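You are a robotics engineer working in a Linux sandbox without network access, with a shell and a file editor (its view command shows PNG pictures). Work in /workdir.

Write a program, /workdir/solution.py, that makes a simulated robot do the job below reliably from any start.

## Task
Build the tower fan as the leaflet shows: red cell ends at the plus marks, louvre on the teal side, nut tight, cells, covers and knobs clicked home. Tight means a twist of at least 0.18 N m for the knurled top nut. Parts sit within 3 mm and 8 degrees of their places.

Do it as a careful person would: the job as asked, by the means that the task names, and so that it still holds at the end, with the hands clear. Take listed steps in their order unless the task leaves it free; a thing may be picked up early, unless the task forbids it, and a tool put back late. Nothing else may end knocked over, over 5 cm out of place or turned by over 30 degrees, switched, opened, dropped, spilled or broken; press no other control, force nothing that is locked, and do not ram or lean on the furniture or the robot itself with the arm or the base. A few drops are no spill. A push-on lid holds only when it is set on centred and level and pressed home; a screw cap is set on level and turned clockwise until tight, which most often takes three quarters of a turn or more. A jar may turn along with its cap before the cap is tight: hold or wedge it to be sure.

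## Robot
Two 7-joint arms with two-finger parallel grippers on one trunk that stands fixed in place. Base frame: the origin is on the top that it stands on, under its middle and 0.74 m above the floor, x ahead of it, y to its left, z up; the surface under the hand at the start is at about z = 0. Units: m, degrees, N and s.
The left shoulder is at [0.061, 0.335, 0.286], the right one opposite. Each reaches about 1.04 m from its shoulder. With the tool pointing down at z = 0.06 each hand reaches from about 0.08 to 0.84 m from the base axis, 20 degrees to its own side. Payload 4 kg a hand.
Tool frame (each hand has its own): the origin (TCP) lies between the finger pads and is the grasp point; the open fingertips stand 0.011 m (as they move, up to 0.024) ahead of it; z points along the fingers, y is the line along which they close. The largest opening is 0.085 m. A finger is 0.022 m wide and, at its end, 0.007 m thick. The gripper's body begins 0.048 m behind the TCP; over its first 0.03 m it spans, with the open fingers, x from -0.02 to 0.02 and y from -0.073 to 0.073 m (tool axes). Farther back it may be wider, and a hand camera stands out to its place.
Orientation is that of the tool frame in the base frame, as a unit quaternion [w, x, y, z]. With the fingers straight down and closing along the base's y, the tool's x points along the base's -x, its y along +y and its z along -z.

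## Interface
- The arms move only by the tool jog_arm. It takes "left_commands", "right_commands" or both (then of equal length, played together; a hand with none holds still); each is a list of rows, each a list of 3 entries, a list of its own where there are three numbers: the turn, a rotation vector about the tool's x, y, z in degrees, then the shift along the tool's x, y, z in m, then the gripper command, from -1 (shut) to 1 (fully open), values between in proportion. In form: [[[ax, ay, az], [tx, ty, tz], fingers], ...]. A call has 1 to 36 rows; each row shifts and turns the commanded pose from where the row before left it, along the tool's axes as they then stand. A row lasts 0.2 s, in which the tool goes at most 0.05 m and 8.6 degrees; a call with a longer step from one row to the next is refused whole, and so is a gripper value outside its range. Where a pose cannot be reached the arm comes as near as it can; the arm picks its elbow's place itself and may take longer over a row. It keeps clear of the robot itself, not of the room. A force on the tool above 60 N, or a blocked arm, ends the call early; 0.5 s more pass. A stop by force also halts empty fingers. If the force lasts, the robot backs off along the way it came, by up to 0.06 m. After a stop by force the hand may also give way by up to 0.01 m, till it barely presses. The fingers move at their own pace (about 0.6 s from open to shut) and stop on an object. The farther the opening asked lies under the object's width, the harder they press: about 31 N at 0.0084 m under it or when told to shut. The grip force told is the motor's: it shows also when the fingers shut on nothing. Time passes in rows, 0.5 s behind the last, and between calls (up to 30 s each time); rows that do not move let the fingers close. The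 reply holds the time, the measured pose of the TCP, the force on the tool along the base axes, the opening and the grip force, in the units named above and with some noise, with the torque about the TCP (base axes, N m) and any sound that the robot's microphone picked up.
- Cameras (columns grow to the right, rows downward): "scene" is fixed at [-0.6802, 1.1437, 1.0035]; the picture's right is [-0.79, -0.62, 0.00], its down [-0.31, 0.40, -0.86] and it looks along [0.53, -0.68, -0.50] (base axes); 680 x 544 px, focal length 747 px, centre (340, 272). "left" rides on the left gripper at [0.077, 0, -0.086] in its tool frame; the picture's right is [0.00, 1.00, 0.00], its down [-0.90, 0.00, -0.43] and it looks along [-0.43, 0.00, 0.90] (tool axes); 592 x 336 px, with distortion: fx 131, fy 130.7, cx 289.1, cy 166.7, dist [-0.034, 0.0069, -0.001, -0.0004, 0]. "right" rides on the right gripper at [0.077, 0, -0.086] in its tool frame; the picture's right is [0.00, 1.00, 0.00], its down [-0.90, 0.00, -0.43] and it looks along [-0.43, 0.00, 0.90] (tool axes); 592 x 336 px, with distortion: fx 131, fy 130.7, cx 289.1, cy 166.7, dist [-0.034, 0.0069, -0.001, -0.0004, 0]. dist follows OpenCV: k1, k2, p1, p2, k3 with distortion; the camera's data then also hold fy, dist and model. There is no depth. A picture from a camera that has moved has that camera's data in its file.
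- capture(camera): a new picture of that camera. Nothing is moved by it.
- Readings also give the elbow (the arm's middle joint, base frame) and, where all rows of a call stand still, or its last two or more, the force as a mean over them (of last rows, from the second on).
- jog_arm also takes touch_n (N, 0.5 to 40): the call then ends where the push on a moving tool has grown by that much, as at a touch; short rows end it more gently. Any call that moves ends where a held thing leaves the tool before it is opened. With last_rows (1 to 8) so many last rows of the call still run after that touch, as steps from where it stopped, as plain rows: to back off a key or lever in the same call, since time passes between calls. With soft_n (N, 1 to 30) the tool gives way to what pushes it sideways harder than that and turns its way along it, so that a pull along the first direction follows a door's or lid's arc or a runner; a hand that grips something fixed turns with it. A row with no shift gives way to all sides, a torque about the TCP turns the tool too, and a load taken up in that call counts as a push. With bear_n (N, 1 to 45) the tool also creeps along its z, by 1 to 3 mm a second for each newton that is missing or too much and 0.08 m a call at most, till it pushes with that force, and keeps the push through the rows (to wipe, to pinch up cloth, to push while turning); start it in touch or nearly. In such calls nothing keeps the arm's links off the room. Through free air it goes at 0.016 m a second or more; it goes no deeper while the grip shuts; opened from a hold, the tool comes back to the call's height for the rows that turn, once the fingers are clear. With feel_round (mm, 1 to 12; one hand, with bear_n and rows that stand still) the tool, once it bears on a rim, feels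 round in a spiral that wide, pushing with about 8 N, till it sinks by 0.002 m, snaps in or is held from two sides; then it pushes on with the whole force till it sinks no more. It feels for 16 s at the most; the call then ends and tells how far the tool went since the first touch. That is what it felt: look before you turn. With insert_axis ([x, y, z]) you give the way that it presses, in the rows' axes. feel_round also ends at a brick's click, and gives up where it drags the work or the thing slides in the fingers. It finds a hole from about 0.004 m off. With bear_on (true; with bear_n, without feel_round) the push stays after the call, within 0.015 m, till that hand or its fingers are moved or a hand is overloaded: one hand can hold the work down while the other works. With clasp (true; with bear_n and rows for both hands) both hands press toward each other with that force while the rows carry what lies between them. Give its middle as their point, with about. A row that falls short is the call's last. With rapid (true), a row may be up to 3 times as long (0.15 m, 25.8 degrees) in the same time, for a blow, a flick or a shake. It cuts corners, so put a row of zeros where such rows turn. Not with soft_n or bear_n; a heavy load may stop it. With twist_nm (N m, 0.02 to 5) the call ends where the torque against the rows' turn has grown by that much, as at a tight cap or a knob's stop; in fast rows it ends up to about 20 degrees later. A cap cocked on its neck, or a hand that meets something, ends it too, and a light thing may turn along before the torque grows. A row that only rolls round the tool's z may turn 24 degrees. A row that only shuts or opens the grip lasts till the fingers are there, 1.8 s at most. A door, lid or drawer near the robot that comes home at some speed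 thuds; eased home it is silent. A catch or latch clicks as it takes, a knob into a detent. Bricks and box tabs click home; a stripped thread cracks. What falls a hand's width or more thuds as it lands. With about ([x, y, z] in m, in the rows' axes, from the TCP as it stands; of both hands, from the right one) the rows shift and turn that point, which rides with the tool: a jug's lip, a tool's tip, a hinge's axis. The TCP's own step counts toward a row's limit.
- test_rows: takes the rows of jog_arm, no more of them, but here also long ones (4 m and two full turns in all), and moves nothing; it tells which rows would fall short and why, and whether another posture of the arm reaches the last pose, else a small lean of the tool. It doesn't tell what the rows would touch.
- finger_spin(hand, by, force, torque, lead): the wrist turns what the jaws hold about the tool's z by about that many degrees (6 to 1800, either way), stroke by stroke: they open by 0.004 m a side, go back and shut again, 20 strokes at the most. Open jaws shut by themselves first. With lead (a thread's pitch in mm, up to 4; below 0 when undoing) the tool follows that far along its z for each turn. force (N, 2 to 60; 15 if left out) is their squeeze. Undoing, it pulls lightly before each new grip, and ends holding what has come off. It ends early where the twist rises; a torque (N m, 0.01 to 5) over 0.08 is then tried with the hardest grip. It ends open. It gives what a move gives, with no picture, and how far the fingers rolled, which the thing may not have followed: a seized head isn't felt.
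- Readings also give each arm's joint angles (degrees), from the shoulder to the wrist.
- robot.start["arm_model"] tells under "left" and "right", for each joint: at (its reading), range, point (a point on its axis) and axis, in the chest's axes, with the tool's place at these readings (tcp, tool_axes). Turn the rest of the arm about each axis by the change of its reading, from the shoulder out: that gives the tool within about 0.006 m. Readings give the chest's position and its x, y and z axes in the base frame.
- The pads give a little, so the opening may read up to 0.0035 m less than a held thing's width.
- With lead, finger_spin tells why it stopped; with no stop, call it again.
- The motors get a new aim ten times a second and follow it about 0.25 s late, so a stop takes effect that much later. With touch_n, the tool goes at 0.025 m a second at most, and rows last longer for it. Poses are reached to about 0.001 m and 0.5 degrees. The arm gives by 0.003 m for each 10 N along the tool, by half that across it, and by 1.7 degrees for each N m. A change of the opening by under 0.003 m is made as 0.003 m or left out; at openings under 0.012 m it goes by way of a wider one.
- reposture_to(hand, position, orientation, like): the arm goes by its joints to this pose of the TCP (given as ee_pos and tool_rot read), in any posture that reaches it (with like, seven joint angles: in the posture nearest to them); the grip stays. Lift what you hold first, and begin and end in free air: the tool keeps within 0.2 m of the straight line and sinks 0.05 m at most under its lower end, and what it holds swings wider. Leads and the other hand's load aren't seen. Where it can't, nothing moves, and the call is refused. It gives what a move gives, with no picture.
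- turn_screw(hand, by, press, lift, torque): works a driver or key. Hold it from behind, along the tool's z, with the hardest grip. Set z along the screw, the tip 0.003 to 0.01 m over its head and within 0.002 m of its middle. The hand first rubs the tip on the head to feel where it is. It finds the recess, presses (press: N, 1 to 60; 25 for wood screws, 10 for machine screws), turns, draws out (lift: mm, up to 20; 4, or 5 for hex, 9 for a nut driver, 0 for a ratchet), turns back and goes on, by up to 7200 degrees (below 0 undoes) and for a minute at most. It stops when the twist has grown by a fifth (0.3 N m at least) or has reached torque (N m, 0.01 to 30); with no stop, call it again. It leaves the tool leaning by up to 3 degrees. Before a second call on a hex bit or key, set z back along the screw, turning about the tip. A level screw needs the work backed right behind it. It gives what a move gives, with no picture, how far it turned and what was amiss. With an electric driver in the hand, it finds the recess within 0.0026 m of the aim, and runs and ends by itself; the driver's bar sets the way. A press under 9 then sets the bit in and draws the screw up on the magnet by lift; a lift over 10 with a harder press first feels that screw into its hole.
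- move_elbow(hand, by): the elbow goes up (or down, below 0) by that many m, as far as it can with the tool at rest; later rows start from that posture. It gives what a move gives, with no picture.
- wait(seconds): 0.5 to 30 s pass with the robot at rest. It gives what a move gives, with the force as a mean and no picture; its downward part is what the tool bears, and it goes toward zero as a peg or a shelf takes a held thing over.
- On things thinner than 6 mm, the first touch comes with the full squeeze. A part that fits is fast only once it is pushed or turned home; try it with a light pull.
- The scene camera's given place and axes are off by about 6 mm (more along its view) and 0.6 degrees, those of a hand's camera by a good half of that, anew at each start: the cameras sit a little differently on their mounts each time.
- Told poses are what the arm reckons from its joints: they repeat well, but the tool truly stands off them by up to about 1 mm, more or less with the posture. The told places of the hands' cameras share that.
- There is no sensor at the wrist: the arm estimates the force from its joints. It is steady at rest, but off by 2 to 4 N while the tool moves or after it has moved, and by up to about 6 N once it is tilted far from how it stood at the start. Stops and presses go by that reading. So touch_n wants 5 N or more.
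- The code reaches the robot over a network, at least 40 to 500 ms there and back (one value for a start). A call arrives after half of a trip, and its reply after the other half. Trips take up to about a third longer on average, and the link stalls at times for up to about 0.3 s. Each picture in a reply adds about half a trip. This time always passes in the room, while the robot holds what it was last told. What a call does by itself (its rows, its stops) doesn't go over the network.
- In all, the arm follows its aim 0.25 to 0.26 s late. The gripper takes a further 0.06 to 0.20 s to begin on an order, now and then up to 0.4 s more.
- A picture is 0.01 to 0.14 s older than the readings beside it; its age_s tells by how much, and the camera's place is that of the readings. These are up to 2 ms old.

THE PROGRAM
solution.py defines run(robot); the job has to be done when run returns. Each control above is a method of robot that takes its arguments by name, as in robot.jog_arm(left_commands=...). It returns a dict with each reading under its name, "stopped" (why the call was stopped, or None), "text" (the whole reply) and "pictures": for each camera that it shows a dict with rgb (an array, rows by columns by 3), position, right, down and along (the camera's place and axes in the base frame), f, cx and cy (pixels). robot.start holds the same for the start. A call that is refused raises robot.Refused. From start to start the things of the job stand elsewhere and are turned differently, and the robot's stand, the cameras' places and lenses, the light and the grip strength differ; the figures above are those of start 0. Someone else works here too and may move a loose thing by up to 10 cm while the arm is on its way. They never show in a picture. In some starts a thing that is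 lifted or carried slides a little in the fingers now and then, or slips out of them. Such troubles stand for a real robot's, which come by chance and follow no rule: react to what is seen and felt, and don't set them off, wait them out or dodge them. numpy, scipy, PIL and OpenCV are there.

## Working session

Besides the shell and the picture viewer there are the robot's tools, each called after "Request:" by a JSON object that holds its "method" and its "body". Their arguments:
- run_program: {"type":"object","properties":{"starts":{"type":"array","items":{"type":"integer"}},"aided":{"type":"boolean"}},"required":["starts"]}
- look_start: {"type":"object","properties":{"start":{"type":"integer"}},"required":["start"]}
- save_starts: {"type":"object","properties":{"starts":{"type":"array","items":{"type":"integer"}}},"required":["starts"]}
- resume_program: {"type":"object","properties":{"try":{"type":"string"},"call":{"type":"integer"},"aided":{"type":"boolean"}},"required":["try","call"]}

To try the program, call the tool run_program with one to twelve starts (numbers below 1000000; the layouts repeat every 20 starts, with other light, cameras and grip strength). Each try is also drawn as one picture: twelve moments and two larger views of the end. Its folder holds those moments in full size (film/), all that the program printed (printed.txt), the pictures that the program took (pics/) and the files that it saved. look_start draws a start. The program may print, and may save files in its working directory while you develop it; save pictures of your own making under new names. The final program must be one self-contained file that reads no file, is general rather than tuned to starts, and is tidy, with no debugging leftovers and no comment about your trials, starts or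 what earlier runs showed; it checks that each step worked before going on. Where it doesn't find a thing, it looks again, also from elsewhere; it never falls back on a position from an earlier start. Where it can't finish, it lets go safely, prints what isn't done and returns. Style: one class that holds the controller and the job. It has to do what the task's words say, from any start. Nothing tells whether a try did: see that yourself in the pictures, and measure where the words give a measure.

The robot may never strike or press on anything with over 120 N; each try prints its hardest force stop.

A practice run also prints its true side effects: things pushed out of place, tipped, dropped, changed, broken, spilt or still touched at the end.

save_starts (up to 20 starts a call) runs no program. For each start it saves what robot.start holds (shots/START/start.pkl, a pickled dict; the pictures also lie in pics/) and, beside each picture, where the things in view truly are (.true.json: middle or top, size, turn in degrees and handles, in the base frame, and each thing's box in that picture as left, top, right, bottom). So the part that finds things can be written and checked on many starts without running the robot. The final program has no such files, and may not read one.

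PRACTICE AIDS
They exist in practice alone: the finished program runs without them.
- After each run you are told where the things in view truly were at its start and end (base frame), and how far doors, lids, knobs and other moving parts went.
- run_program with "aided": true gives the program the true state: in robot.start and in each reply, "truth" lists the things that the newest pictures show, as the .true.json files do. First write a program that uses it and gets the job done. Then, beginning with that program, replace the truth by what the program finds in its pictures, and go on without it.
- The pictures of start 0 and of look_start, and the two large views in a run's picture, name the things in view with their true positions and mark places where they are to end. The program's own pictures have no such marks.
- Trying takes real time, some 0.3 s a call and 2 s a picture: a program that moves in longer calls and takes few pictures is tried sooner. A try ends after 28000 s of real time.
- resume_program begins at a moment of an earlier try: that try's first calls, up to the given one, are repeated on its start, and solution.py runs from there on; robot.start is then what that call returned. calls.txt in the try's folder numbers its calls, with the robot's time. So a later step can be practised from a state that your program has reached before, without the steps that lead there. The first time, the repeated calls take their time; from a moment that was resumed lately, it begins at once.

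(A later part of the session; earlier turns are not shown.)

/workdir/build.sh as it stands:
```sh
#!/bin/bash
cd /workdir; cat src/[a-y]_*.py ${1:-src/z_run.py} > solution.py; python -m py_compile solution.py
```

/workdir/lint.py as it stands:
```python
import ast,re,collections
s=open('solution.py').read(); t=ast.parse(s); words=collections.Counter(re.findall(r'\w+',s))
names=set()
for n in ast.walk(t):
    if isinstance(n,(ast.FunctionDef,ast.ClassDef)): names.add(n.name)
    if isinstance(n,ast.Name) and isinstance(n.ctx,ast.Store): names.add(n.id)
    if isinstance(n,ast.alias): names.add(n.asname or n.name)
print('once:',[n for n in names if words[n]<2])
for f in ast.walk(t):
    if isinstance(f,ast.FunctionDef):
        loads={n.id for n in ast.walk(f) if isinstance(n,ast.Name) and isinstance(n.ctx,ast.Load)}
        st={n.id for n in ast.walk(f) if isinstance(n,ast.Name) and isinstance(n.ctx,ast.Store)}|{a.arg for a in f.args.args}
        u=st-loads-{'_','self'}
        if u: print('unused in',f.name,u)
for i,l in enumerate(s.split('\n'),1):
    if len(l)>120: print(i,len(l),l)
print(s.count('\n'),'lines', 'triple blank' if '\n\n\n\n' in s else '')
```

```bash
cd /workdir; grep -v "jog_arm {} " runs/059*/log.txt | grep -v "^  things\|INSPECT" | cut -c1-170 | head -90
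```

```text
  aim 5 mesh [0.95] [] moved [1.3, 0.6, 0.1] err [1.0, 0.1, -0.4] yaw -0.1 tilt 90.0/90
  grasp right pitch -24 / -66 [424.0, -619.0, 2.0] w 55.0 71.0 cost 2.5
take True
  # 15 jog_arm {'touch_n': 7} [390.8, -668.5, 23.1] z 2.6 F [0.7, 1.8, 1.6] Tz 0.32 w 0.0548 |  TOUCH
  set down mesh [392.0, -665.0, 2.0] err [-31.0, -46.0, -0.5] yaw -6.0 tilt 90.0/90
  before [([0.423, -0.619, 0.002], -84.0, 90)] top 3.0 attempt 0
  aim 22 mesh [0.95] [] moved [-0.6, 0.4, 0.0] err [0.4, -0.6, -0.5] yaw 0.0 tilt 90.0/90
  # 24 jog_arm {'touch_n': 6} [349.6, -658.2, 25.6] z None F [0.5, 0.9, 0.1] Tz 0.23 w 0.0 |  TOUCH
  # 25 jog_arm {'touch_n': 20} [398.6, -658.5, 25.7] z None F [-1.2, 1.2, 2.4] Tz 0.0 w 0.0 | 
  NUDGE 27 mesh [392.0, -665.0, 2.0] [391.0, -665.0, 2.0]
  after [([0.433, -0.665, 0.002], -1.0, 90)]
  before [([0.391, -0.664, 0.002], 0.0, 90)] top 3.0 attempt 0
  aim 32 mesh [0.88] [] moved [0.9, -0.0, 0.0] err [0.9, -0.0, -0.5] yaw -0.1 tilt 90.0/90
  # 34 jog_arm {'touch_n': 6} [392.1, -664.4, 26.1] z None F [0.3, 1.6, 1.8] Tz 0.13 w 0.0 |  TOUCH
  # 35 jog_arm {'touch_n': 20} [441.8, -665.5, 29.0] z None F [-1.5, 0.4, 6.0] Tz 0.02 w 0.0 | 
  NUDGE 37 mesh [433.0, -665.0, 2.0] [434.0, -665.0, 2.0]
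  after [([0.454, -0.666, 0.002], -1.0, 90)]
AT THE WALL
  BRING_OUT 69 [([454.0, -667.0, 2.0], 90)]
  before [([0.454, -0.666, 0.002], -1.0, 90)] top 3.0 attempt 0
  aim 73 mesh [0.73] [] moved [0.8, -0.5, -0.0] err [0.8, -1.4, -0.5] yaw 0.1 tilt 89.8/90
  # 75 jog_arm {'touch_n': 6} [459.1, -746.9, 24.0] z None F [-0.6, 3.8, 1.4] Tz -0.08 w 0.0 |  TOUCH
  # 76 jog_arm {'touch_n': 20} [425.3, -710.5, 24.1] z None F [2.6, 1.7, 2.5] Tz 0.16 w 0.0 | 
  NUDGE 78 mesh [454.0, -667.0, 2.0] [455.0, -667.0, 1.0]
  after [([0.447, -0.642, 0.002], -5.0, 90)]
  BRING_OUT 110 [([447.0, -642.0, 2.0], 90)]
  before [([0.447, -0.642, 0.002], -5.0, 90)] top 3.0 attempt 0
  aim 114 mesh [0.92] [] moved [0.2, 2.7, -0.0] err [0.6, 2.3, -0.5] yaw -0.4 tilt 90.1/90
  # 116 jog_arm {'touch_n': 6} [452.7, -717.7, 25.5] z None F [-0.3, 3.8, 5.6] Tz 0.13 w 0.0 | 
  # 117 jog_arm {'touch_n': 20} [422.6, -681.8, 26.7] z None F [2.8, 0.0, 6.3] Tz -0.22 w 0.0 | 
  NUDGE 119 mesh [447.0, -642.0, 2.0] [448.0, -640.0, 1.0]
  after [([0.434, -0.618, 0.002], -6.0, 90)]
  BRING_OUT 148 [([434.0, -619.0, 2.0], 90)]
  before [([0.434, -0.618, 0.002], -6.0, 90)] top 3.0 attempt 0
  # 151 reposture_to {'hand': 'right'} [443.4, -700.0, 140.8] z None F [0.0, 2.5, -0.2] Tz -0.2 w 0.0 | 
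  aim 153 mesh [0.94] [] moved [-0.2, 2.0, -0.0] err [-0.5, 1.2, -0.5] yaw -0.5 tilt 90.0/90
  # 155 jog_arm {'touch_n': 6} [453.6, -691.8, 26.0] z None F [1.3, 1.8, 4.2] Tz 0.29 w 0.0 | 
  # 156 jog_arm {'touch_n': 20} [430.5, -652.0, 28.0] z None F [2.3, -2.5, 7.0] Tz 0.08 w 0.0 | 
  NUDGE 158 mesh [434.0, -619.0, 2.0] [433.0, -617.0, 1.0]
  after [([0.413, -0.592, 0.002], 0.0, 90)]
  BRING_OUT 188 [([413.0, -593.0, 2.0], 90)]
  before [([0.413, -0.592, 0.002], 0.0, 90)] top 3.0 attempt 0
  # 191 reposture_to {'hand': 'right'} [382.0, -664.3, 141.8] z None F [0.3, -2.0, 0.2] Tz -0.03 w 0.0 | 
  aim 193 mesh [0.73] [] moved [0.0, 0.6, 0.0] err [-0.2, -0.2, -0.5] yaw 0.3 tilt 90.0/90
  # 195 jog_arm {'touch_n': 6} [378.9, -668.9, 25.5] z None F [1.5, 0.2, 2.0] Tz 0.31 w 0.0 |  TOUCH
  # 196 jog_arm {'touch_n': 20} [398.7, -622.4, 25.6] z None F [1.1, 0.1, 0.5] Tz 0.24 w 0.0 | 
  NUDGE 198 mesh [413.0, -593.0, 2.0] [413.0, -592.0, 2.0]
  after [([0.428, -0.558, 0.002], 0.0, 90)]
setback no grip suits the mesh
  RECOVER 226
  BRING_OUT 305 [([428.0, -559.0, 2.0], 90)]
  before [([0.428, -0.558, 0.002], 0.0, 90)] top 3.0 attempt 1
  aim 310 mesh [0.84] [] moved [0.8, 1.2, -0.0] err [0.9, 0.5, -0.5] yaw -0.5 tilt 89.9/90
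  # 312 jog_arm {'touch_n': 6} [438.0, -630.0, 26.3] z None F [1.2, 1.5, 5.5] Tz 0.22 w 0.0 | 
  # 313 jog_arm {'touch_n': 20} [431.0, -583.1, 26.1] z None F [0.1, -2.0, 5.1] Tz 0.08 w 0.0 | 
  NUDGE 315 mesh [428.0, -559.0, 2.0] [429.0, -557.0, 1.0]
  after [([0.425, -0.518, 0.002], 2.0, 90)]
  BRING_OUT 345 [([425.0, -519.0, 2.0], 90)]
  before [([0.425, -0.518, 0.002], 2.0, 90)] top 3.0 attempt 1
  aim 349 mesh [0.93] [] moved [-0.2, 1.8, 0.0] err [-0.2, 0.8, -0.5] yaw -0.1 tilt 90.0/90
  # 351 jog_arm {'touch_n': 6} [406.6, -589.7, 26.4] z None F [0.5, 0.3, 1.9] Tz 0.18 w 0.0 |  TOUCH
  # 352 jog_arm {'touch_n': 20} [419.2, -544.1, 28.8] z None F [-0.5, -2.3, 5.7] Tz -0.06 w 0.0 | 
  NUDGE 354 mesh [425.0, -519.0, 2.0] [425.0, -517.0, 2.0]
  after [([0.441, -0.49, 0.002], -6.0, 90)]
  BRING_OUT 384 [([442.0, -490.0, 2.0], 90)]
  before [([0.441, -0.49, 0.002], -6.0, 90)] top 3.0 attempt 1
  aim 389 mesh [0.91] [] moved [0.2, 1.9, -0.0] err [0.8, 1.6, -0.5] yaw 0.0 tilt 90.0/90
  # 391 jog_arm {'touch_n': 6} [442.4, -560.2, 26.3] z None F [-1.2, 1.1, 5.8] Tz 0.31 w 0.0 | 
  # 392 jog_arm {'touch_n': 20} [418.2, -523.3, 28.2] z None F [3.4, -3.4, 9.1] Tz 0.16 w 0.0 | 
  NUDGE 394 mesh [442.0, -490.0, 2.0] [442.0, -488.0, 1.0]
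  after [([0.428, -0.465, 0.002], -7.0, 90)]
  BRING_OUT 425 [([428.0, -466.0, 2.0], 90)]
  before [([0.428, -0.465, 0.002], -7.0, 90)] top 3.0 attempt 1
  aim 429 mesh [0.93] [] moved [0.2, 2.2, 0.0] err [0.3, 1.5, -0.5] yaw -0.6 tilt 90.0/90
  # 431 jog_arm {'touch_n': 6} [406.6, -533.7, 26.2] z None F [0.1, 0.1, 1.2] Tz 0.06 w 0.0 |  TOUCH
  # 432 jog_arm {'touch_n': 20} [406.4, -485.0, 29.2] z None F [-0.1, -3.4, 6.1] Tz 0.02 w 0.0 | 
  NUDGE 434 mesh [428.0, -466.0, 2.0] [428.0, -464.0, 2.0]
  after [([0.432, -0.448, 0.002], -11.0, 90)]
setback no grip suits the mesh
END 468 1423.1
```

```bash
cd /workdir && ./build.sh && python lint.py; cp solution.py final_v13.py; rm -rf src_v13; cp -r src src_v13; diff final_v12.py solution.py | wc -l; grep -n "truth\|pickle\|open(\|print(" solution.py; tail -20 solution.py
```

```text
once: ['run']
2264 lines 
52
2235:                print(f"{name}: {setback}")
2259:            print("Not done:", ", ".join(step.name for step in todo))
                for hand in HANDS:
                    self.travel(hand, self.rests[hand])
                return

    def build(self):
        todo = list(STEPS)
        try:
            self.rise()
            self.persist("looking round", self.get_bearings)
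            self.persist("making room", self.make_room)
            while todo:
                self.persist(todo[0].name, self.build_in, todo[0])
                todo.pop(0)
        except Setback:
            print("Not done:", ", ".join(step.name for step in todo))
        self.withdraw()


def run(robot):
    FanBuilder(robot).build()
```

Request:
{"method": "run_program", "body": {"starts": [276,277,278,279,280,281]}}

```text
start 276: the program ran to its end; ended at 1288 s after 589 calls; force stops 0; side effects: none; picture: runs/060_start276/film.png
truly, at the start (base frame, m): tower base middle [0.19, -0.077, 0.076], turned 86.0 degrees; ring motor middle [0.342, 0.161, 0.009], turned -9.0 degrees; top plate middle [0.347, -0.214, 0.011], turned 72.0 degrees; impeller drum middle [0.19, 0.056, 0.016], turned 38.0 degrees; impeller drum middle [0.367, 0.066, 0.016], turned -89.0 degrees; grooved side middle [0.383, -0.336, 0.065], turned 68.0 degrees; grooved side middle [0.364, -0.383, 0.065], turned -112.0 degrees; slatted louvre middle [0.313, -0.449, 0.065], turned -112.0 degrees; intake mesh middle [0.358, -0.468, 0.065], turned -112.0 degrees; knurled top nut middle [-0.031, -0.326, 0.01], turned -33.0 degrees; tower cell middle [0.198, 0.131, 0.009], turned -15.0 degrees; cell cover middle [0.201, 0.208, 0.011], turned 121.0 degrees; fluted knob middle [0.137, -0.33, 0.007], turned -130.0 degrees; tower cell middle [0.315, -0.019, 0.009], turned 103.0 degrees; cell cover middle [0.371, 0.291, 0.011], turned -97.0 degrees; fluted knob middle [0.363, -0.54, 0.007], turned -122.0 degrees
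truly, at the end (base frame, m): tower base middle [0.191, -0.079, 0.076], turned 87.0 degrees; top plate middle [0.19, -0.078, 0.137], turned 87.0 degrees; grooved side middle [0.192, -0.049, 0.073], turned 86.0 degrees; grooved side middle [0.19, -0.107, 0.073], turned -93.0 degrees; slatted louvre middle [0.213, -0.08, 0.073], turned -92.0 degrees; knurled top nut middle [0.191, -0.079, 0.15], turned 39.0 degrees; cell cover middle [0.237, -0.081, 0.025], turned -93.0 degrees; fluted knob middle [0.189, -0.104, 0.147], turned 122.0 degrees; cell cover middle [0.145, -0.076, 0.025], turned 87.0 degrees; fluted knob middle [0.192, -0.053, 0.147], turned 26.0 degrees; slotted block middle [0.355, -0.406, 0.012], turned -112.0 degrees; carton of louvres middle [0.593, -0.425, 0.085], turned -89.0 degrees; carton of drums middle [0.593, 0.425, 0.055], turned -92.0 degrees

start 277: the program ran to its end; ended at 1220 s after 543 calls; force stops 0; side effects: none; picture: runs/060_start277/film.png
truly, at the start (base frame, m): tower base middle [0.378, -0.202, 0.076], turned -17.0 degrees; ring motor middle [0.264, -0.091, 0.009], turned 166.0 degrees; top plate middle [0.382, -0.52, 0.011], turned 32.0 degrees; impeller drum middle [0.219, 0.168, 0.016], turned 43.0 degrees; impeller drum middle [0.351, 0.019, 0.016], turned -164.0 degrees; impeller drum middle [0.129, -0.024, 0.016], turned -151.0 degrees; grooved side middle [0.275, -0.428, 0.065], turned 85.0 degrees; grooved side middle [0.27, -0.478, 0.065], turned -95.0 degrees; slatted louvre middle [0.242, -0.556, 0.065], turned -95.0 degrees; intake mesh middle [0.289, -0.561, 0.065], turned -95.0 degrees; knurled top nut middle [0.132, -0.469, 0.01], turned -17.0 degrees; tower cell middle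 [0.203, -0.217, 0.009], turned -42.0 degrees; cell cover middle [0.122, 0.128, 0.011], turned -72.0 degrees; fluted knob middle [0.077, -0.449, 0.007], turned -66.0 degrees; tower cell middle [0.206, 0.002, 0.009], turned -60.0 degrees; cell cover middle [0.282, 0.092, 0.011], turned 91.0 degrees
truly, at the end (base frame, m): tower base middle [0.377, -0.201, 0.076], turned -18.0 degrees; top plate middle [0.377, -0.201, 0.137], turned 162.0 degrees; grooved side middle [0.35, -0.192, 0.073], turned 162.0 degrees; grooved side middle [0.405, -0.21, 0.073], turned -18.0 degrees; slatted louvre middle [0.371, -0.223, 0.073], turned -18.0 degrees; intake mesh middle [0.384, -0.18, 0.073], turned -18.0 degrees; knurled top nut middle [0.377, -0.201, 0.15], turned -5.0 degrees; cell cover middle [0.392, -0.158, 0.025], turned 162.0 degrees; fluted knob middle [0.352, -0.194, 0.147], turned -8.0 degrees; cell cover middle [0.363, -0.245, 0.025], turned -18.0 degrees; fluted knob middle [0.402, -0.209, 0.147], turned -8.0 degrees; slotted block middle [0.268, -0.502, 0.012], turned -95.0 degrees; carton of louvres middle [0.593, -0.525, 0.085], turned -89.0 degrees; carton of trim rings middle [0.599, 0.555, 0.055], turned -88.0 degrees

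start 278: the program ran to its end; ended at 1364 s after 573 calls; force stops 0; side effects: none; picture: runs/060_start278/film.png
truly, at the start (base frame, m): tower base middle [0.205, -0.132, 0.076], turned 73.0 degrees; ring motor middle [0.347, 0.386, 0.009], turned -77.0 degrees; top plate middle [0.373, -0.151, 0.011], turned -40.0 degrees; impeller drum middle [0.434, 0.135, 0.016], turned 135.0 degrees; impeller drum middle [0.246, 0.262, 0.016], turned -176.0 degrees; impeller drum middle [0.393, 0.041, 0.016], turned -81.0 degrees; grooved side middle [0.418, -0.302, 0.065], turned 87.0 degrees; grooved side middle [0.415, -0.352, 0.065], turned -93.0 degrees; slatted louvre middle [0.389, -0.432, 0.065], turned -93.0 degrees; intake mesh middle [0.437, -0.435, 0.065], turned -93.0 degrees; knurled top nut middle [0.286, -0.309, 0.01], turned 67.0 degrees; tower cell middle [0.173, 0.173, 0.009], turned 12.0 degrees; cell cover middle [0.14, 0.268, 0.011], turned -75.0 degrees; fluted knob middle [0.149, -0.334, 0.007], turned 31.0 degrees; tower cell middle [0.304, 0.105, 0.009], turned -82.0 degrees; cell cover middle [0.354, 0.205, 0.011], turned -120.0 degrees
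truly, at the end (base frame, m): tower base middle [0.206, -0.135, 0.076], turned 76.0 degrees; top plate middle [0.206, -0.135, 0.137], turned -104.0 degrees; impeller drum middle [0.206, -0.134, 0.08], turned -125.0 degrees; grooved side middle [0.214, -0.107, 0.073], turned 75.0 degrees; grooved side middle [0.199, -0.163, 0.073], turned -104.0 degrees; slatted louvre middle [0.228, -0.14, 0.073], turned -104.0 degrees; intake mesh middle [0.185, -0.129, 0.073], turned 76.0 degrees; knurled top nut middle [0.206, -0.135, 0.15], turned 28.0 degrees; cell cover middle [0.162, -0.124, 0.025], turned 76.0 degrees; fluted knob middle [0.212, -0.11, 0.147], turned -103.0 degrees; cell cover middle [0.251, -0.146, 0.025], turned 76.0 degrees; fluted knob middle [0.2, -0.16, 0.147], turned 63.0 degrees; carton of louvres middle [0.593, -0.425, 0.085], turned -89.0 degrees; slotted block middle [0.414, -0.377, 0.012], turned -93.0 degrees; carton of drums middle [0.593, 0.425, 0.055], turned -92.0 degrees

start 279: the program ran to its end; ended at 1590 s after 652 calls; force stops 0; side effects: none; picture: runs/060_start279/film.png
truly, at the start (base frame, m): tower base middle [0.25, -0.161, 0.076], turned -1.0 degrees; ring motor middle [0.385, -0.048, 0.009], turned 99.0 degrees; top plate middle [0.226, -0.314, 0.011], turned 94.0 degrees; impeller drum middle [0.347, 0.17, 0.016], turned -169.0 degrees; impeller drum middle [0.418, 0.135, 0.016], turned 54.0 degrees; impeller drum middle [0.382, 0.25, 0.016], turned 9.0 degrees; grooved side middle [0.385, -0.353, 0.065], turned 102.0 degrees; grooved side middle [0.396, -0.402, 0.065], turned -78.0 degrees; slatted louvre middle [0.392, -0.486, 0.065], turned -78.0 degrees; intake mesh middle [0.439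, -0.476, 0.065], turned -78.0 degrees; knurled top nut middle [0.174, -0.44, 0.01], turned 60.0 degrees; tower cell middle [0.113, -0.005, 0.009], turned 21.0 degrees; cell cover middle [0.148, 0.143, 0.011], turned -7.0 degrees; tower cell middle [0.314, 0.026, 0.009], turned 23.0 degrees; cell cover middle [0.231, 0.159, 0.011], turned -108.0 degrees; fluted knob middle [0.319, -0.495, 0.007], turned -76.0 degrees
truly, at the end (base frame, m): tower base middle [0.25, -0.16, 0.076], turned -2.0 degrees; top plate middle [0.25, -0.16, 0.137], turned 178.0 degrees; grooved side middle [0.221, -0.16, 0.073], turned 178.0 degrees; grooved side middle [0.279, -0.161, 0.073], turned -2.0 degrees; slatted louvre middle [0.25, -0.183, 0.073], turned -2.0 degrees; intake mesh middle [0.251, -0.138, 0.073], turned -2.0 degrees; knurled top nut middle [0.25, -0.16, 0.15], turned 47.0 degrees; cell cover middle [0.248, -0.206, 0.025], turned -2.0 degrees; fluted knob middle [0.224, -0.16, 0.147], turned -9.0 degrees; cell cover middle [0.252, -0.115, 0.025], turned 178.0 degrees; fluted knob middle [0.276, -0.161, 0.147], turned -32.0 degrees; slotted block middle [0.401, -0.426, 0.012], turned -78.0 degrees; carton of louvres middle [0.593, -0.425, 0.085], turned -89.0 degrees; carton of drums middle [0.593, 0.425, 0.055], turned -92.0 degrees
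top plate: the plate has left the fingers

start 280: the program ran to its end; ended at 1922 s after 740 calls; force stops 0; side effects: none; picture: runs/060_start280/film.png
truly, at the start (base frame, m): tower base middle [0.22, -0.071, 0.076], turned -7.0 degrees; ring motor middle [0.385, 0.344, 0.009], turned -140.0 degrees; top plate middle [0.217, -0.279, 0.011], turned 166.0 degrees; impeller drum middle [0.277, 0.064, 0.016], turned -124.0 degrees; impeller drum middle [0.063, 0.144, 0.016], turned -135.0 degrees; impeller drum middle [-0.006, 0.133, 0.016], turned 167.0 degrees; grooved side middle [0.37, -0.24, 0.065], turned 73.0 degrees; grooved side middle [0.356, -0.287, 0.065], turned -107.0 degrees; slatted louvre middle [0.312, -0.359, 0.065], turned -107.0 degrees; intake mesh middle [0.358, -0.373, 0.065], turned -107.0 degrees; knurled top nut middle [-0.033, -0.267, 0.01], turned 121.0 degrees; tower cell middle [0.175, 0.058, 0.009], turned 162.0 degrees; cell cover middle [0.146, 0.205, 0.011], turned -108.0 degrees; fluted knob middle [-0.048, -0.35, 0.007], turned 39.0 degrees; tower cell middle [0.279, 0.227, 0.009], turned -133.0 degrees; cell cover middle [0.195, 0.339, 0.011], turned -65.0 degrees
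truly, at the end (base frame, m): tower base middle [0.22, -0.071, 0.076], turned -7.0 degrees; ring motor middle [0.22, -0.071, 0.023], turned 94.0 degrees; top plate middle [0.22, -0.072, 0.137], turned 173.0 degrees; impeller drum middle [0.22, -0.071, 0.048], turned -131.0 degrees; grooved side middle [0.192, -0.068, 0.073], turned 173.0 degrees; grooved side middle [0.249, -0.075, 0.073], turned -7.0 degrees; slatted louvre middle [0.218, -0.094, 0.073], turned -7.0 degrees; intake mesh middle [0.223, -0.049, 0.073], turned -6.0 degrees; knurled top nut middle [0.22, -0.071, 0.15], turned -93.0 degrees; cell cover middle [0.226, -0.026, 0.025], turned -7.0 degrees; fluted knob middle [0.194, -0.069, 0.147], turned -177.0 degrees; cell cover middle [0.215, -0.117, 0.025], turned -7.0 degrees; fluted knob middle [0.246, -0.075, 0.147], turned 16.0 degrees; carton of drums middle [0.543, 0.525, 0.055], turned -92.0 degrees; carton of covers middle [0.549, -0.515, 0.055], turned -88.0 degrees; carton of louvres middle [0.543, -0.325, 0.085], turned -89.0 degrees
looking round: the rack is not to be seen
second knob: the left hand fell short
second knob: there is no way to put the knob down
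second knob: there is no way to put the knob down

start 281: the program ran to its end; ended at 1324 s after 545 calls; force stops 0; side effects: none; picture: runs/060_start281/film.png
truly, at the start (base frame, m): tower base middle [0.074, -0.168, 0.076], turned -153.0 degrees; ring motor middle [0.324, -0.15, 0.009], turned -136.0 degrees; top plate middle [0.325, -0.528, 0.011], turned 105.0 degrees; impeller drum middle [0.24, -0.17, 0.016], turned 32.0 degrees; impeller drum middle [0.08, -0.027, 0.016], turned -89.0 degrees; impeller drum middle [0.35, 0.228, 0.016], turned 168.0 degrees; grooved side middle [0.333, -0.268, 0.065], turned 77.0 degrees; grooved side middle [0.321, -0.317, 0.065], turned -103.0 degrees; slatted louvre middle [0.282, -0.391, 0.065], turned -103.0 degrees; intake mesh middle [0.328, -0.402, 0.065], turned -103.0 degrees; knurled top nut middle [0.216, -0.273, 0.01], turned -161.0 degrees; tower cell middle [0.143, 0.027, 0.009], turned 124.0 degrees; cell cover middle [0.141, 0.159, 0.011], turned -16.0 degrees; tower cell middle [0.327, 0.101, 0.009], turned 76.0 degrees; cell cover middle [0.243, 0.302, 0.011], turned -68.0 degrees; fluted knob middle [0.177, -0.506, 0.007], turned -78.0 degrees
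truly, at the end (base frame, m): tower base middle [0.074, -0.168, 0.076], turned -154.0 degrees; top plate middle [0.074, -0.168, 0.137], turned -154.0 degrees; grooved side middle [0.1, -0.155, 0.073], turned 26.0 degrees; grooved side middle [0.048, -0.181, 0.073], turned -154.0 degrees; intake mesh middle [0.084, -0.188, 0.073], turned 26.0 degrees; knurled top nut middle [0.074, -0.168, 0.15], turned 58.0 degrees; cell cover middle [0.054, -0.127, 0.025], turned 26.0 degrees; fluted knob middle [0.097, -0.157, 0.147], turned -145.0 degrees; cell cover middle [0.095, -0.209, 0.025], turned 26.0 degrees; fluted knob middle [0.051, -0.179, 0.147], turned -22.0 degrees; carton of louvres middle [0.543, -0.375, 0.085], turned -89.0 degrees; carton of drums middle [0.543, 0.475, 0.055], turned -92.0 degrees; carton of covers middle [0.549, -0.565, 0.055], turned -88.0 degrees; slotted block middle [0.315, -0.341, 0.012], turned -103.0 degrees
```

```bash
cd /workdir && export OMP_NUM_THREADS=1 OPENBLAS_NUM_THREADS=1; python vf.py 060 0.191,-0.079,87 0.377,-0.201,-18 0.206,-0.135,76 0.25,-0.16,-2 0.22,-0.071,-7 0.074,-0.168,-154 && cp v/a.png v/pol060.png; cat vp.py; cmp solution.py final_v13.py
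```

```text
# vp.py RUN start:x,y,yaw:side ... : late pictures that best show the louvre (side -1) or mesh (side +1) face of the tower
exec(open('/workdir/off.py').read())
import json
A=[]
for a in sys.argv[2:]:
    n,b,side=a.split(':'); x,y,yaw=eval(b); base=standing(x,y,0,yaw); run=f'runs/{sys.argv[1]}_start{n}'
    F=[f for f in sorted(glob.glob(run+'/pics/*.json'),key=lambda f:int(os.path.basename(f).split('_')[0])) if 'scene' not in f and 'true' not in f][-22:]
    C=[]
    for f in F:
        j=json.load(open(f)); v=SimpleNamespace(pose=frame(j['position'],np.column_stack([j[k] for k in ('right','down','along')])),lens=(j['f'],j['fy'],j['cx'],j['cy'],*j['dist']))
        P=apply(base,[[0,0.022*int(side),.08]]); c=project(v,P)[0]; d=v.pose[:3,3]-P[0]; r=np.linalg.norm(d)
        if 20<c[0]<572 and 15<c[1]<300 and (-d)@v.pose[:3,2]>0: C.append((int(side)*d@base[:3,1]/r**1.5,f,c,r))
    for s,f,c,r in sorted(C,key=lambda t:-t[0])[:2]:
        im=np.array(Image.open(f[:-4]+'png').convert('RGB')); k=int(32/r)
        c=cv2.resize(cv2.getRectSubPix(im,(k,k),tuple(map(float,c))),(300,300),interpolation=cv2.INTER_CUBIC)
        cv2.putText(c,n+' '+os.path.basename(f)[:-5],(5,25),0,.7,(255,255,0),2); A.append(c)
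tile(A,5 if len(A)<=10 else 6,'v/a.png')
```

Request:
{"method": "run_program", "body": {"starts": [282,283,284,285]}}

```text
start 282: the program ran to its end; ended at 1337 s after 581 calls; force stops 0; side effects: none; picture: runs/061_start282/film.png
truly, at the start (base frame, m): tower base middle [0.28, -0.201, 0.076], turned -179.0 degrees; ring motor middle [0.347, 0.082, 0.009], turned -107.0 degrees; top plate middle [0.286, -0.341, 0.011], turned -177.0 degrees; impeller drum middle [0.418, -0.123, 0.016], turned 129.0 degrees; impeller drum middle [0.336, 0.152, 0.016], turned 174.0 degrees; impeller drum middle [0.404, 0.004, 0.016], turned -105.0 degrees; grooved side middle [0.273, -0.442, 0.065], turned 104.0 degrees; grooved side middle [0.286, -0.49, 0.065], turned -76.0 degrees; slatted louvre middle [0.285, -0.574, 0.065], turned -76.0 degrees; intake mesh middle [0.332, -0.562, 0.065], turned -76.0 degrees; tower cell middle [0.154, -0.014, 0.009], turned 137.0 degrees; cell cover middle [0.061, 0.112, 0.011], turned -98.0 degrees; fluted knob middle [0.195, -0.609, 0.007], turned 85.0 degrees; tower cell middle [0.251, 0.039, 0.009], turned 89.0 degrees; cell cover middle [0.177, 0.16, 0.011], turned 72.0 degrees; fluted knob middle [-0.005, -0.583, 0.007], turned -179.0 degrees
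truly, at the end (base frame, m): tower base middle [0.277, -0.197, 0.076], turned -179.0 degrees; top plate middle [0.277, -0.197, 0.137], turned -179.0 degrees; grooved side middle [0.248, -0.198, 0.073], turned -179.0 degrees; grooved side middle [0.306, -0.197, 0.073], turned 1.0 degrees; slatted louvre middle [0.277, -0.175, 0.073], turned 1.0 degrees; intake mesh middle [0.278, -0.22, 0.073], turned 1.0 degrees; knurled top nut middle [0.277, -0.197, 0.15], turned 57.0 degrees; cell cover middle [0.278, -0.243, 0.025], turned -179.0 degrees; fluted knob middle [0.251, -0.197, 0.147], turned 116.0 degrees; cell cover middle [0.276, -0.151, 0.025], turned 1.0 degrees; fluted knob middle [0.303, -0.196, 0.147], turned -103.0 degrees; slotted block middle [0.292, -0.514, 0.012], turned -75.0 degrees; carton of louvres middle [0.593, -0.525, 0.085], turned -89.0 degrees; carton of trim rings middle [0.599, 0.555, 0.055], turned -88.0 degrees

start 283: the program ran to its end; ended at 2123 s after 939 calls; force stops 0; side effects: none; picture: runs/061_start283/film.png
truly, at the start (base frame, m): tower base middle [0.333, -0.246, 0.076], turned 179.0 degrees; ring motor middle [0.353, -0.04, 0.009], turned -158.0 degrees; top plate middle [0.18, -0.318, 0.011], turned 9.0 degrees; impeller drum middle [0.214, -0.221, 0.016], turned 39.0 degrees; impeller drum middle [0.26, 0.085, 0.016], turned 115.0 degrees; impeller drum middle [0.126, -0.078, 0.016], turned -84.0 degrees; grooved side middle [0.31, -0.367, 0.065], turned 108.0 degrees; grooved side middle [0.326, -0.414, 0.065], turned -72.0 degrees; slatted louvre middle [0.332, -0.498, 0.065], turned -72.0 degrees; intake mesh middle [0.377, -0.483, 0.065], turned -72.0 degrees; knurled top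 nut middle [0.15, -0.469, 0.01], turned -52.0 degrees; tower cell middle [0.272, -0.066, 0.009], turned 5.0 degrees; cell cover middle [0.105, 0.128, 0.011], turned 114.0 degrees; fluted knob middle [0.209, -0.581, 0.007], turned -178.0 degrees; tower cell middle [0.219, 0.032, 0.009], turned 178.0 degrees; cell cover middle [0.35, 0.172, 0.011], turned 97.0 degrees
truly, at the end (base frame, m): tower base middle [0.344, -0.225, 0.076], turned 179.0 degrees; top plate middle [0.344, -0.225, 0.137], turned -1.0 degrees; grooved side middle [0.373, -0.225, 0.073], turned -1.0 degrees; grooved side middle [0.315, -0.224, 0.073], turned 179.0 degrees; intake mesh middle [0.344, -0.247, 0.073], turned -1.0 degrees; knurled top nut middle [0.344, -0.225, 0.15], turned -1.0 degrees; cell cover middle [0.343, -0.271, 0.025], turned -1.0 degrees; fluted knob middle [0.318, -0.225, 0.147], turned -150.0 degrees; cell cover middle [0.345, -0.179, 0.025], turned -1.0 degrees; fluted knob middle [0.37, -0.226, 0.147], turned 45.0 degrees; slotted block middle [0.334, -0.438, 0.012], turned -72.0 degrees; carton of louvres middle [0.593, -0.525, 0.085], turned -89.0 degrees; carton of trim rings middle [0.599, 0.555, 0.055], turned -88.0 degrees
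first cell: the first cell has tipped in the fingers
first cell: the cell has left the fingers
top plate: the plate has left the fingers
second knob: the knob has left the fingers

start 284: the program ran to its end; ended at 1450 s after 564 calls; force stops 0; side effects: none; picture: runs/061_start284/film.png
truly, at the start (base frame, m): tower base middle [0.217, -0.185, 0.076], turned 169.0 degrees; ring motor middle [0.367, -0.19, 0.009], turned -141.0 degrees; top plate middle [0.074, -0.567, 0.011], turned -121.0 degrees; impeller drum middle [0.342, 0.206, 0.016], turned -101.0 degrees; impeller drum middle [0.215, 0.324, 0.016], turned -114.0 degrees; impeller drum middle [0.421, 0.381, 0.016], turned -134.0 degrees; grooved side middle [0.35, -0.328, 0.065], turned 119.0 degrees; grooved side middle [0.374, -0.372, 0.065], turned -61.0 degrees; slatted louvre middle [0.394, -0.453, 0.065], turned -61.0 degrees; intake mesh middle [0.436, -0.43, 0.065], turned -61.0 degrees; knurled top nut middle [0.122, -0.382, 0.01], turned -11.0 degrees; tower cell middle [0.035, 0.111, 0.009], turned -144.0 degrees; cell cover middle [0.282, 0.109, 0.011], turned -105.0 degrees; fluted knob middle [0.18, -0.45, 0.007], turned -158.0 degrees; tower cell middle [0.244, -0.007, 0.009], turned -99.0 degrees; cell cover middle [0.2, 0.193, 0.011], turned -52.0 degrees
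truly, at the end (base frame, m): tower base middle [0.219, -0.187, 0.076], turned 169.0 degrees; top plate middle [0.219, -0.187, 0.137], turned -11.0 degrees; grooved side middle [0.19, -0.181, 0.073], turned 169.0 degrees; grooved side middle [0.247, -0.192, 0.073], turned -11.0 degrees; slatted louvre middle [0.223, -0.164, 0.073], turned -11.0 degrees; intake mesh middle [0.215, -0.209, 0.073], turned 169.0 degrees; knurled top nut middle [0.219, -0.187, 0.15], turned -80.0 degrees; cell cover middle [0.21, -0.232, 0.025], turned 169.0 degrees; fluted knob middle [0.244, -0.192, 0.147], turned -125.0 degrees; cell cover middle [0.227, -0.141, 0.025], turned -11.0 degrees; fluted knob middle [0.193, -0.182, 0.147], turned -179.0 degrees; slotted block middle [0.386, -0.394, 0.012], turned -61.0 degrees; carton of louvres middle [0.593, -0.425, 0.085], turned -89.0 degrees; carton of drums middle [0.593, 0.425, 0.055], turned -92.0 degrees

start 285: the program ran to its end; ended at 1716 s after 782 calls; force stops 0; side effects: none; picture: runs/061_start285/film.png
truly, at the start (base frame, m): tower base middle [0.16, 0.014, 0.076], turned 119.0 degrees; ring motor middle [0.28, -0.05, 0.009], turned -89.0 degrees; top plate middle [0.16, -0.164, 0.011], turned -119.0 degrees; impeller drum middle [0.388, 0.131, 0.016], turned 65.0 degrees; impeller drum middle [0.37, -0.18, 0.016], turned -60.0 degrees; impeller drum middle [0.345, 0.286, 0.016], turned 161.0 degrees; grooved side middle [0.344, -0.267, 0.065], turned 86.0 degrees; grooved side middle [0.34, -0.317, 0.065], turned -94.0 degrees; slatted louvre middle [0.313, -0.396, 0.065], turned -94.0 degrees; intake mesh middle [0.361, -0.4, 0.065], turned -94.0 degrees; knurled top nut middle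 [0.253, -0.371, 0.01], turned -131.0 degrees; tower cell middle [0.086, 0.157, 0.009], turned -98.0 degrees; cell cover middle [0.227, 0.156, 0.011], turned -99.0 degrees; tower cell middle [0.288, 0.127, 0.009], turned 73.0 degrees; cell cover middle [0.222, 0.278, 0.011], turned 120.0 degrees; fluted knob middle [0.256, -0.432, 0.007], turned -119.0 degrees
truly, at the end (base frame, m): tower base middle [0.161, 0.017, 0.076], turned 117.0 degrees; top plate middle [0.161, 0.017, 0.137], turned -63.0 degrees; grooved side middle [0.148, 0.043, 0.073], turned 117.0 degrees; grooved side middle [0.174, -0.009, 0.073], turned -63.0 degrees; intake mesh middle [0.141, 0.007, 0.073], turned -63.0 degrees; knurled top nut middle [0.161, 0.017, 0.15], turned -101.0 degrees; cell cover middle [0.12, -0.004, 0.025], turned -63.0 degrees; fluted knob middle [0.173, -0.006, 0.147], turned 24.0 degrees; cell cover middle [0.202, 0.038, 0.025], turned 118.0 degrees; fluted knob middle [0.149, 0.04, 0.147], turned -152.0 degrees; carton of louvres middle [0.593, -0.425, 0.085], turned -89.0 degrees; slotted block middle [0.338, -0.342, 0.012], turned -94.0 degrees; carton of drums middle [0.593, 0.425, 0.055], turned -92.0 degrees
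first cell: the cell has left the fingers
second drum: the drum has left the fingers
second drum: the right arm finds no free way
```

```bash
cd /workdir && export OMP_NUM_THREADS=1 OPENBLAS_NUM_THREADS=1; python vf.py 061 0.277,-0.197,-179 0.344,-0.225,179 0.219,-0.187,169 0.161,0.017,117 && cp v/a.png v/pol061.png; python vp.py 060 276:0.191,-0.079,87:1 281:0.074,-0.168,-154:-1 && cp v/a.png v/pan060.png; python vp.py 061 283:0.344,-0.225,179:-1 285:0.161,0.017,117:-1 && cp v/a.png v/pan061.png; cmp solution.py final_v13.py && echo same
```

```text
same
```

View /workdir/v/pol060.png

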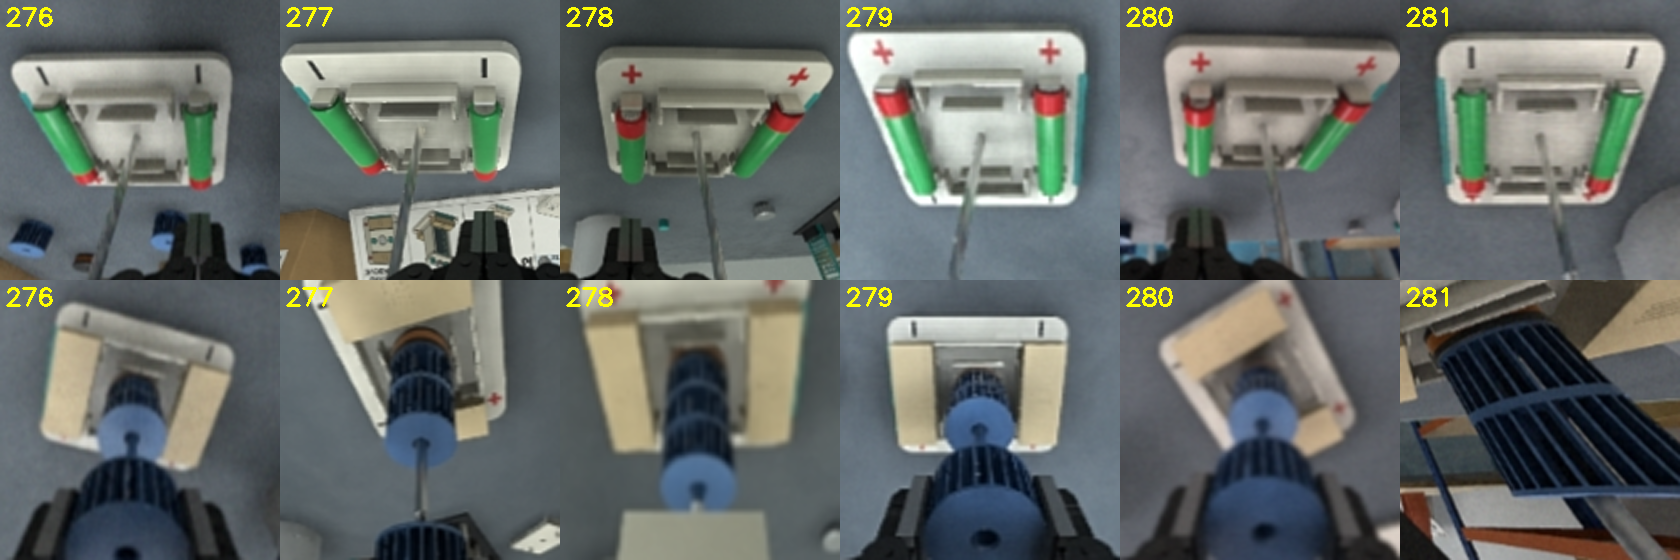

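View /workdir/v/pol061.png

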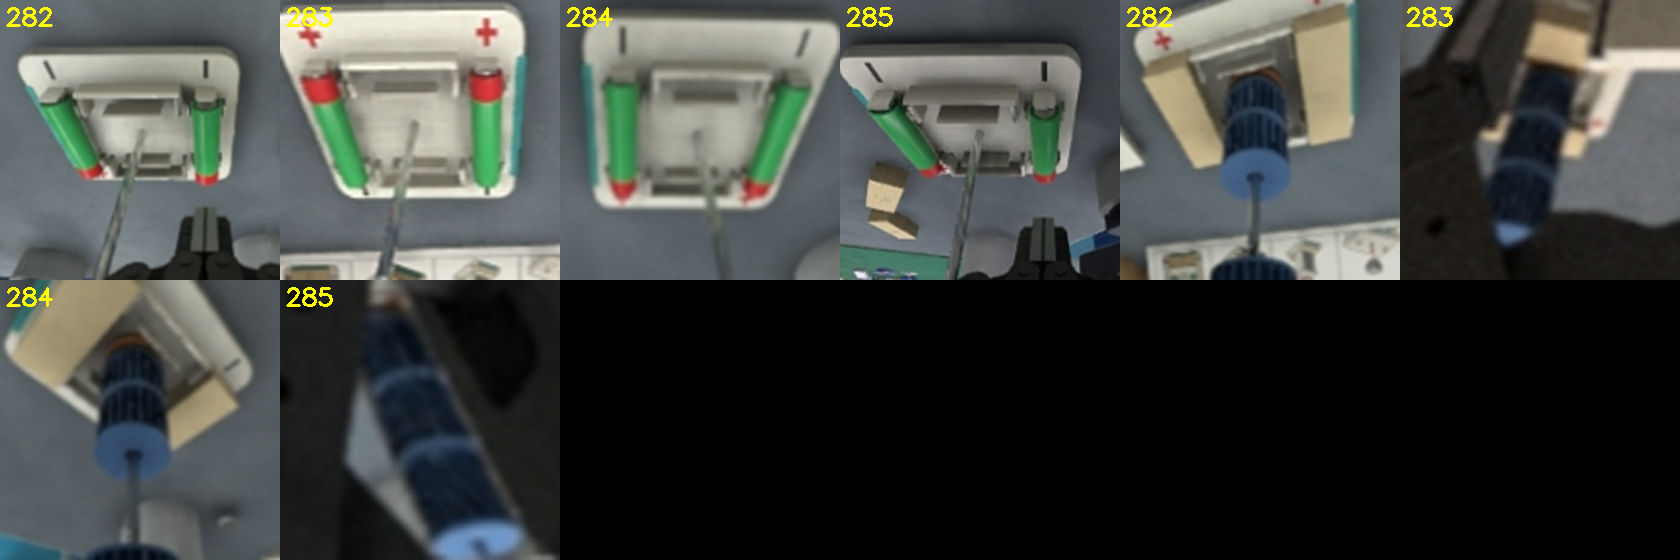

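View /workdir/v/pan060.png

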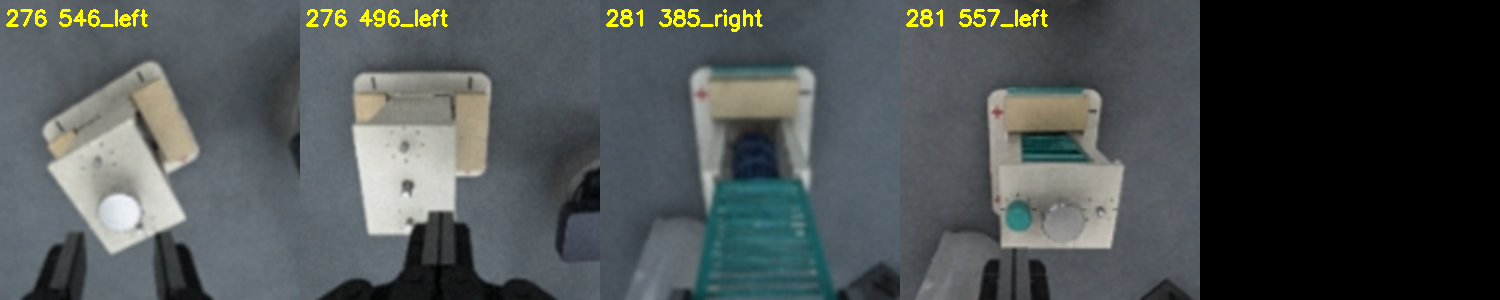

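View /workdir/v/pan061.png

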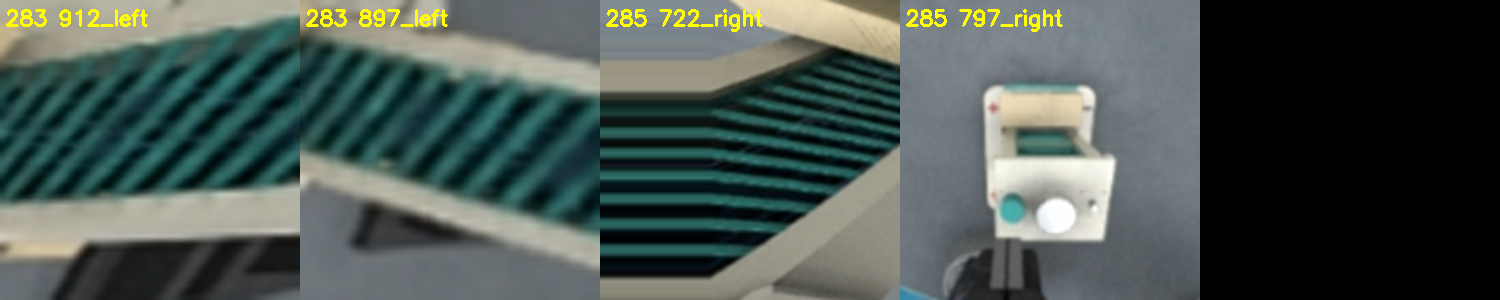

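```bash
cd /workdir && export OMP_NUM_THREADS=1 OPENBLAS_NUM_THREADS=1; for d in runs/060_* runs/061_*; do echo $d; grep -n "finger_spin" $d/calls.txt | tail -2 | cut -c1-260; done; grep -n "def tighten" -A32 solution.py | head -60; sed -e 's/\[-22:\]/[-34:]/; s/\[:2\]/[:10]/' vp.py > vp2.py; python vp2.py 060 276:0.191,-0.079,87:1
```

```text
runs/060_start276
510:510 1133.5 s finger_spin
512:512 1146.1 s finger_spin
runs/060_start277
477:477 1099.3 s finger_spin
479:479 1111.5 s finger_spin
runs/060_start278
502:502 1223.0 s finger_spin
504:504 1235.6 s finger_spin
runs/060_start279
582:582 1449.5 s finger_spin
584:584 1462.3 s finger_spin
runs/060_start280
545:545 1451.2 s finger_spin
547:547 1464.5 s finger_spin
runs/060_start281
468:468 1164.7 s finger_spin
470:470 1177.0 s finger_spin
runs/061_start282
509:509 1198.7 s finger_spin
511:511 1211.7 s finger_spin
runs/061_start283
774:774 1771.5 s finger_spin
776:776 1784.1 s finger_spin
runs/061_start284
492:492 1295.6 s finger_spin
494:494 1308.7 s finger_spin
runs/061_start285
706:706 1580.0 s finger_spin
708:708 1592.7 s finger_spin
2156:    def tighten(self, nut):
2157-        """Runs the nut down its thread, then tightens it till it has twice met the twist that it needs."""
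2158-        grip = KINDS["nut"].grips[0]
2159-        paths = [way_down(raised(nut.pose, 2.5 * MM) @ turn @ grip.pose) for turn in ROUND]
2160-        hand, path = self.approach(nut, paths, 0, loosened(grip.width))
2161-        twists = []
2162-        for _ in range(20):
2163-            spot = frame(path[-1][:3, 3], pointing_down(yaw_of(self.aim[hand])))
2164-            if not self.jog(hand, spot, touch_n=15, rest=1):
2165-                raise self.lost(nut, "does not sit on its thread")
2166-            twists.append(self.twist(hand, 120, NUT_TORQUE) if any(twists) else self.twist(hand, 360, NUT_TORQUE_LIGHT))
2167-            if self.opening(hand) < grip.width / 2:
2168-                raise self.lost(nut, "is not on the rod")
2169-            if sum(twist > NUT_TORQUE_NEEDED for twist in twists) == 2:
2170-                return self.move(hand, raised(self.aim[hand], HOVER), pace=0.015)
2171-        raise Setback("the nut does not get tight")
2172-
2173-    def seat(self, part, seat, step=None):
2174-        """Takes note that a part sits on the base; with a step, in its place."""
2175-        part.host, part.seat, part.step, part.pose = self.base, seat, step, self.base.pose @ seat
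2176-
2177-    def seated(self, step):
2178-        return next((thing for thing in self.things if thing.step is step), None)
2179-
2180-    def build_in(self, step):
2181-        if not self.seated(step):
2182-            if not self.held:
2183-                self.fetch(step)
2184-            part, clear = self.held.part, self.line_up(step)
2185-            self.insert(step)
2186-            if step.kind == "nut":
2187-                self.twist(self.held.hand, 360, NUT_TORQUE_LIGHT)
2188-            self.seat(part, step.seat, step)
```

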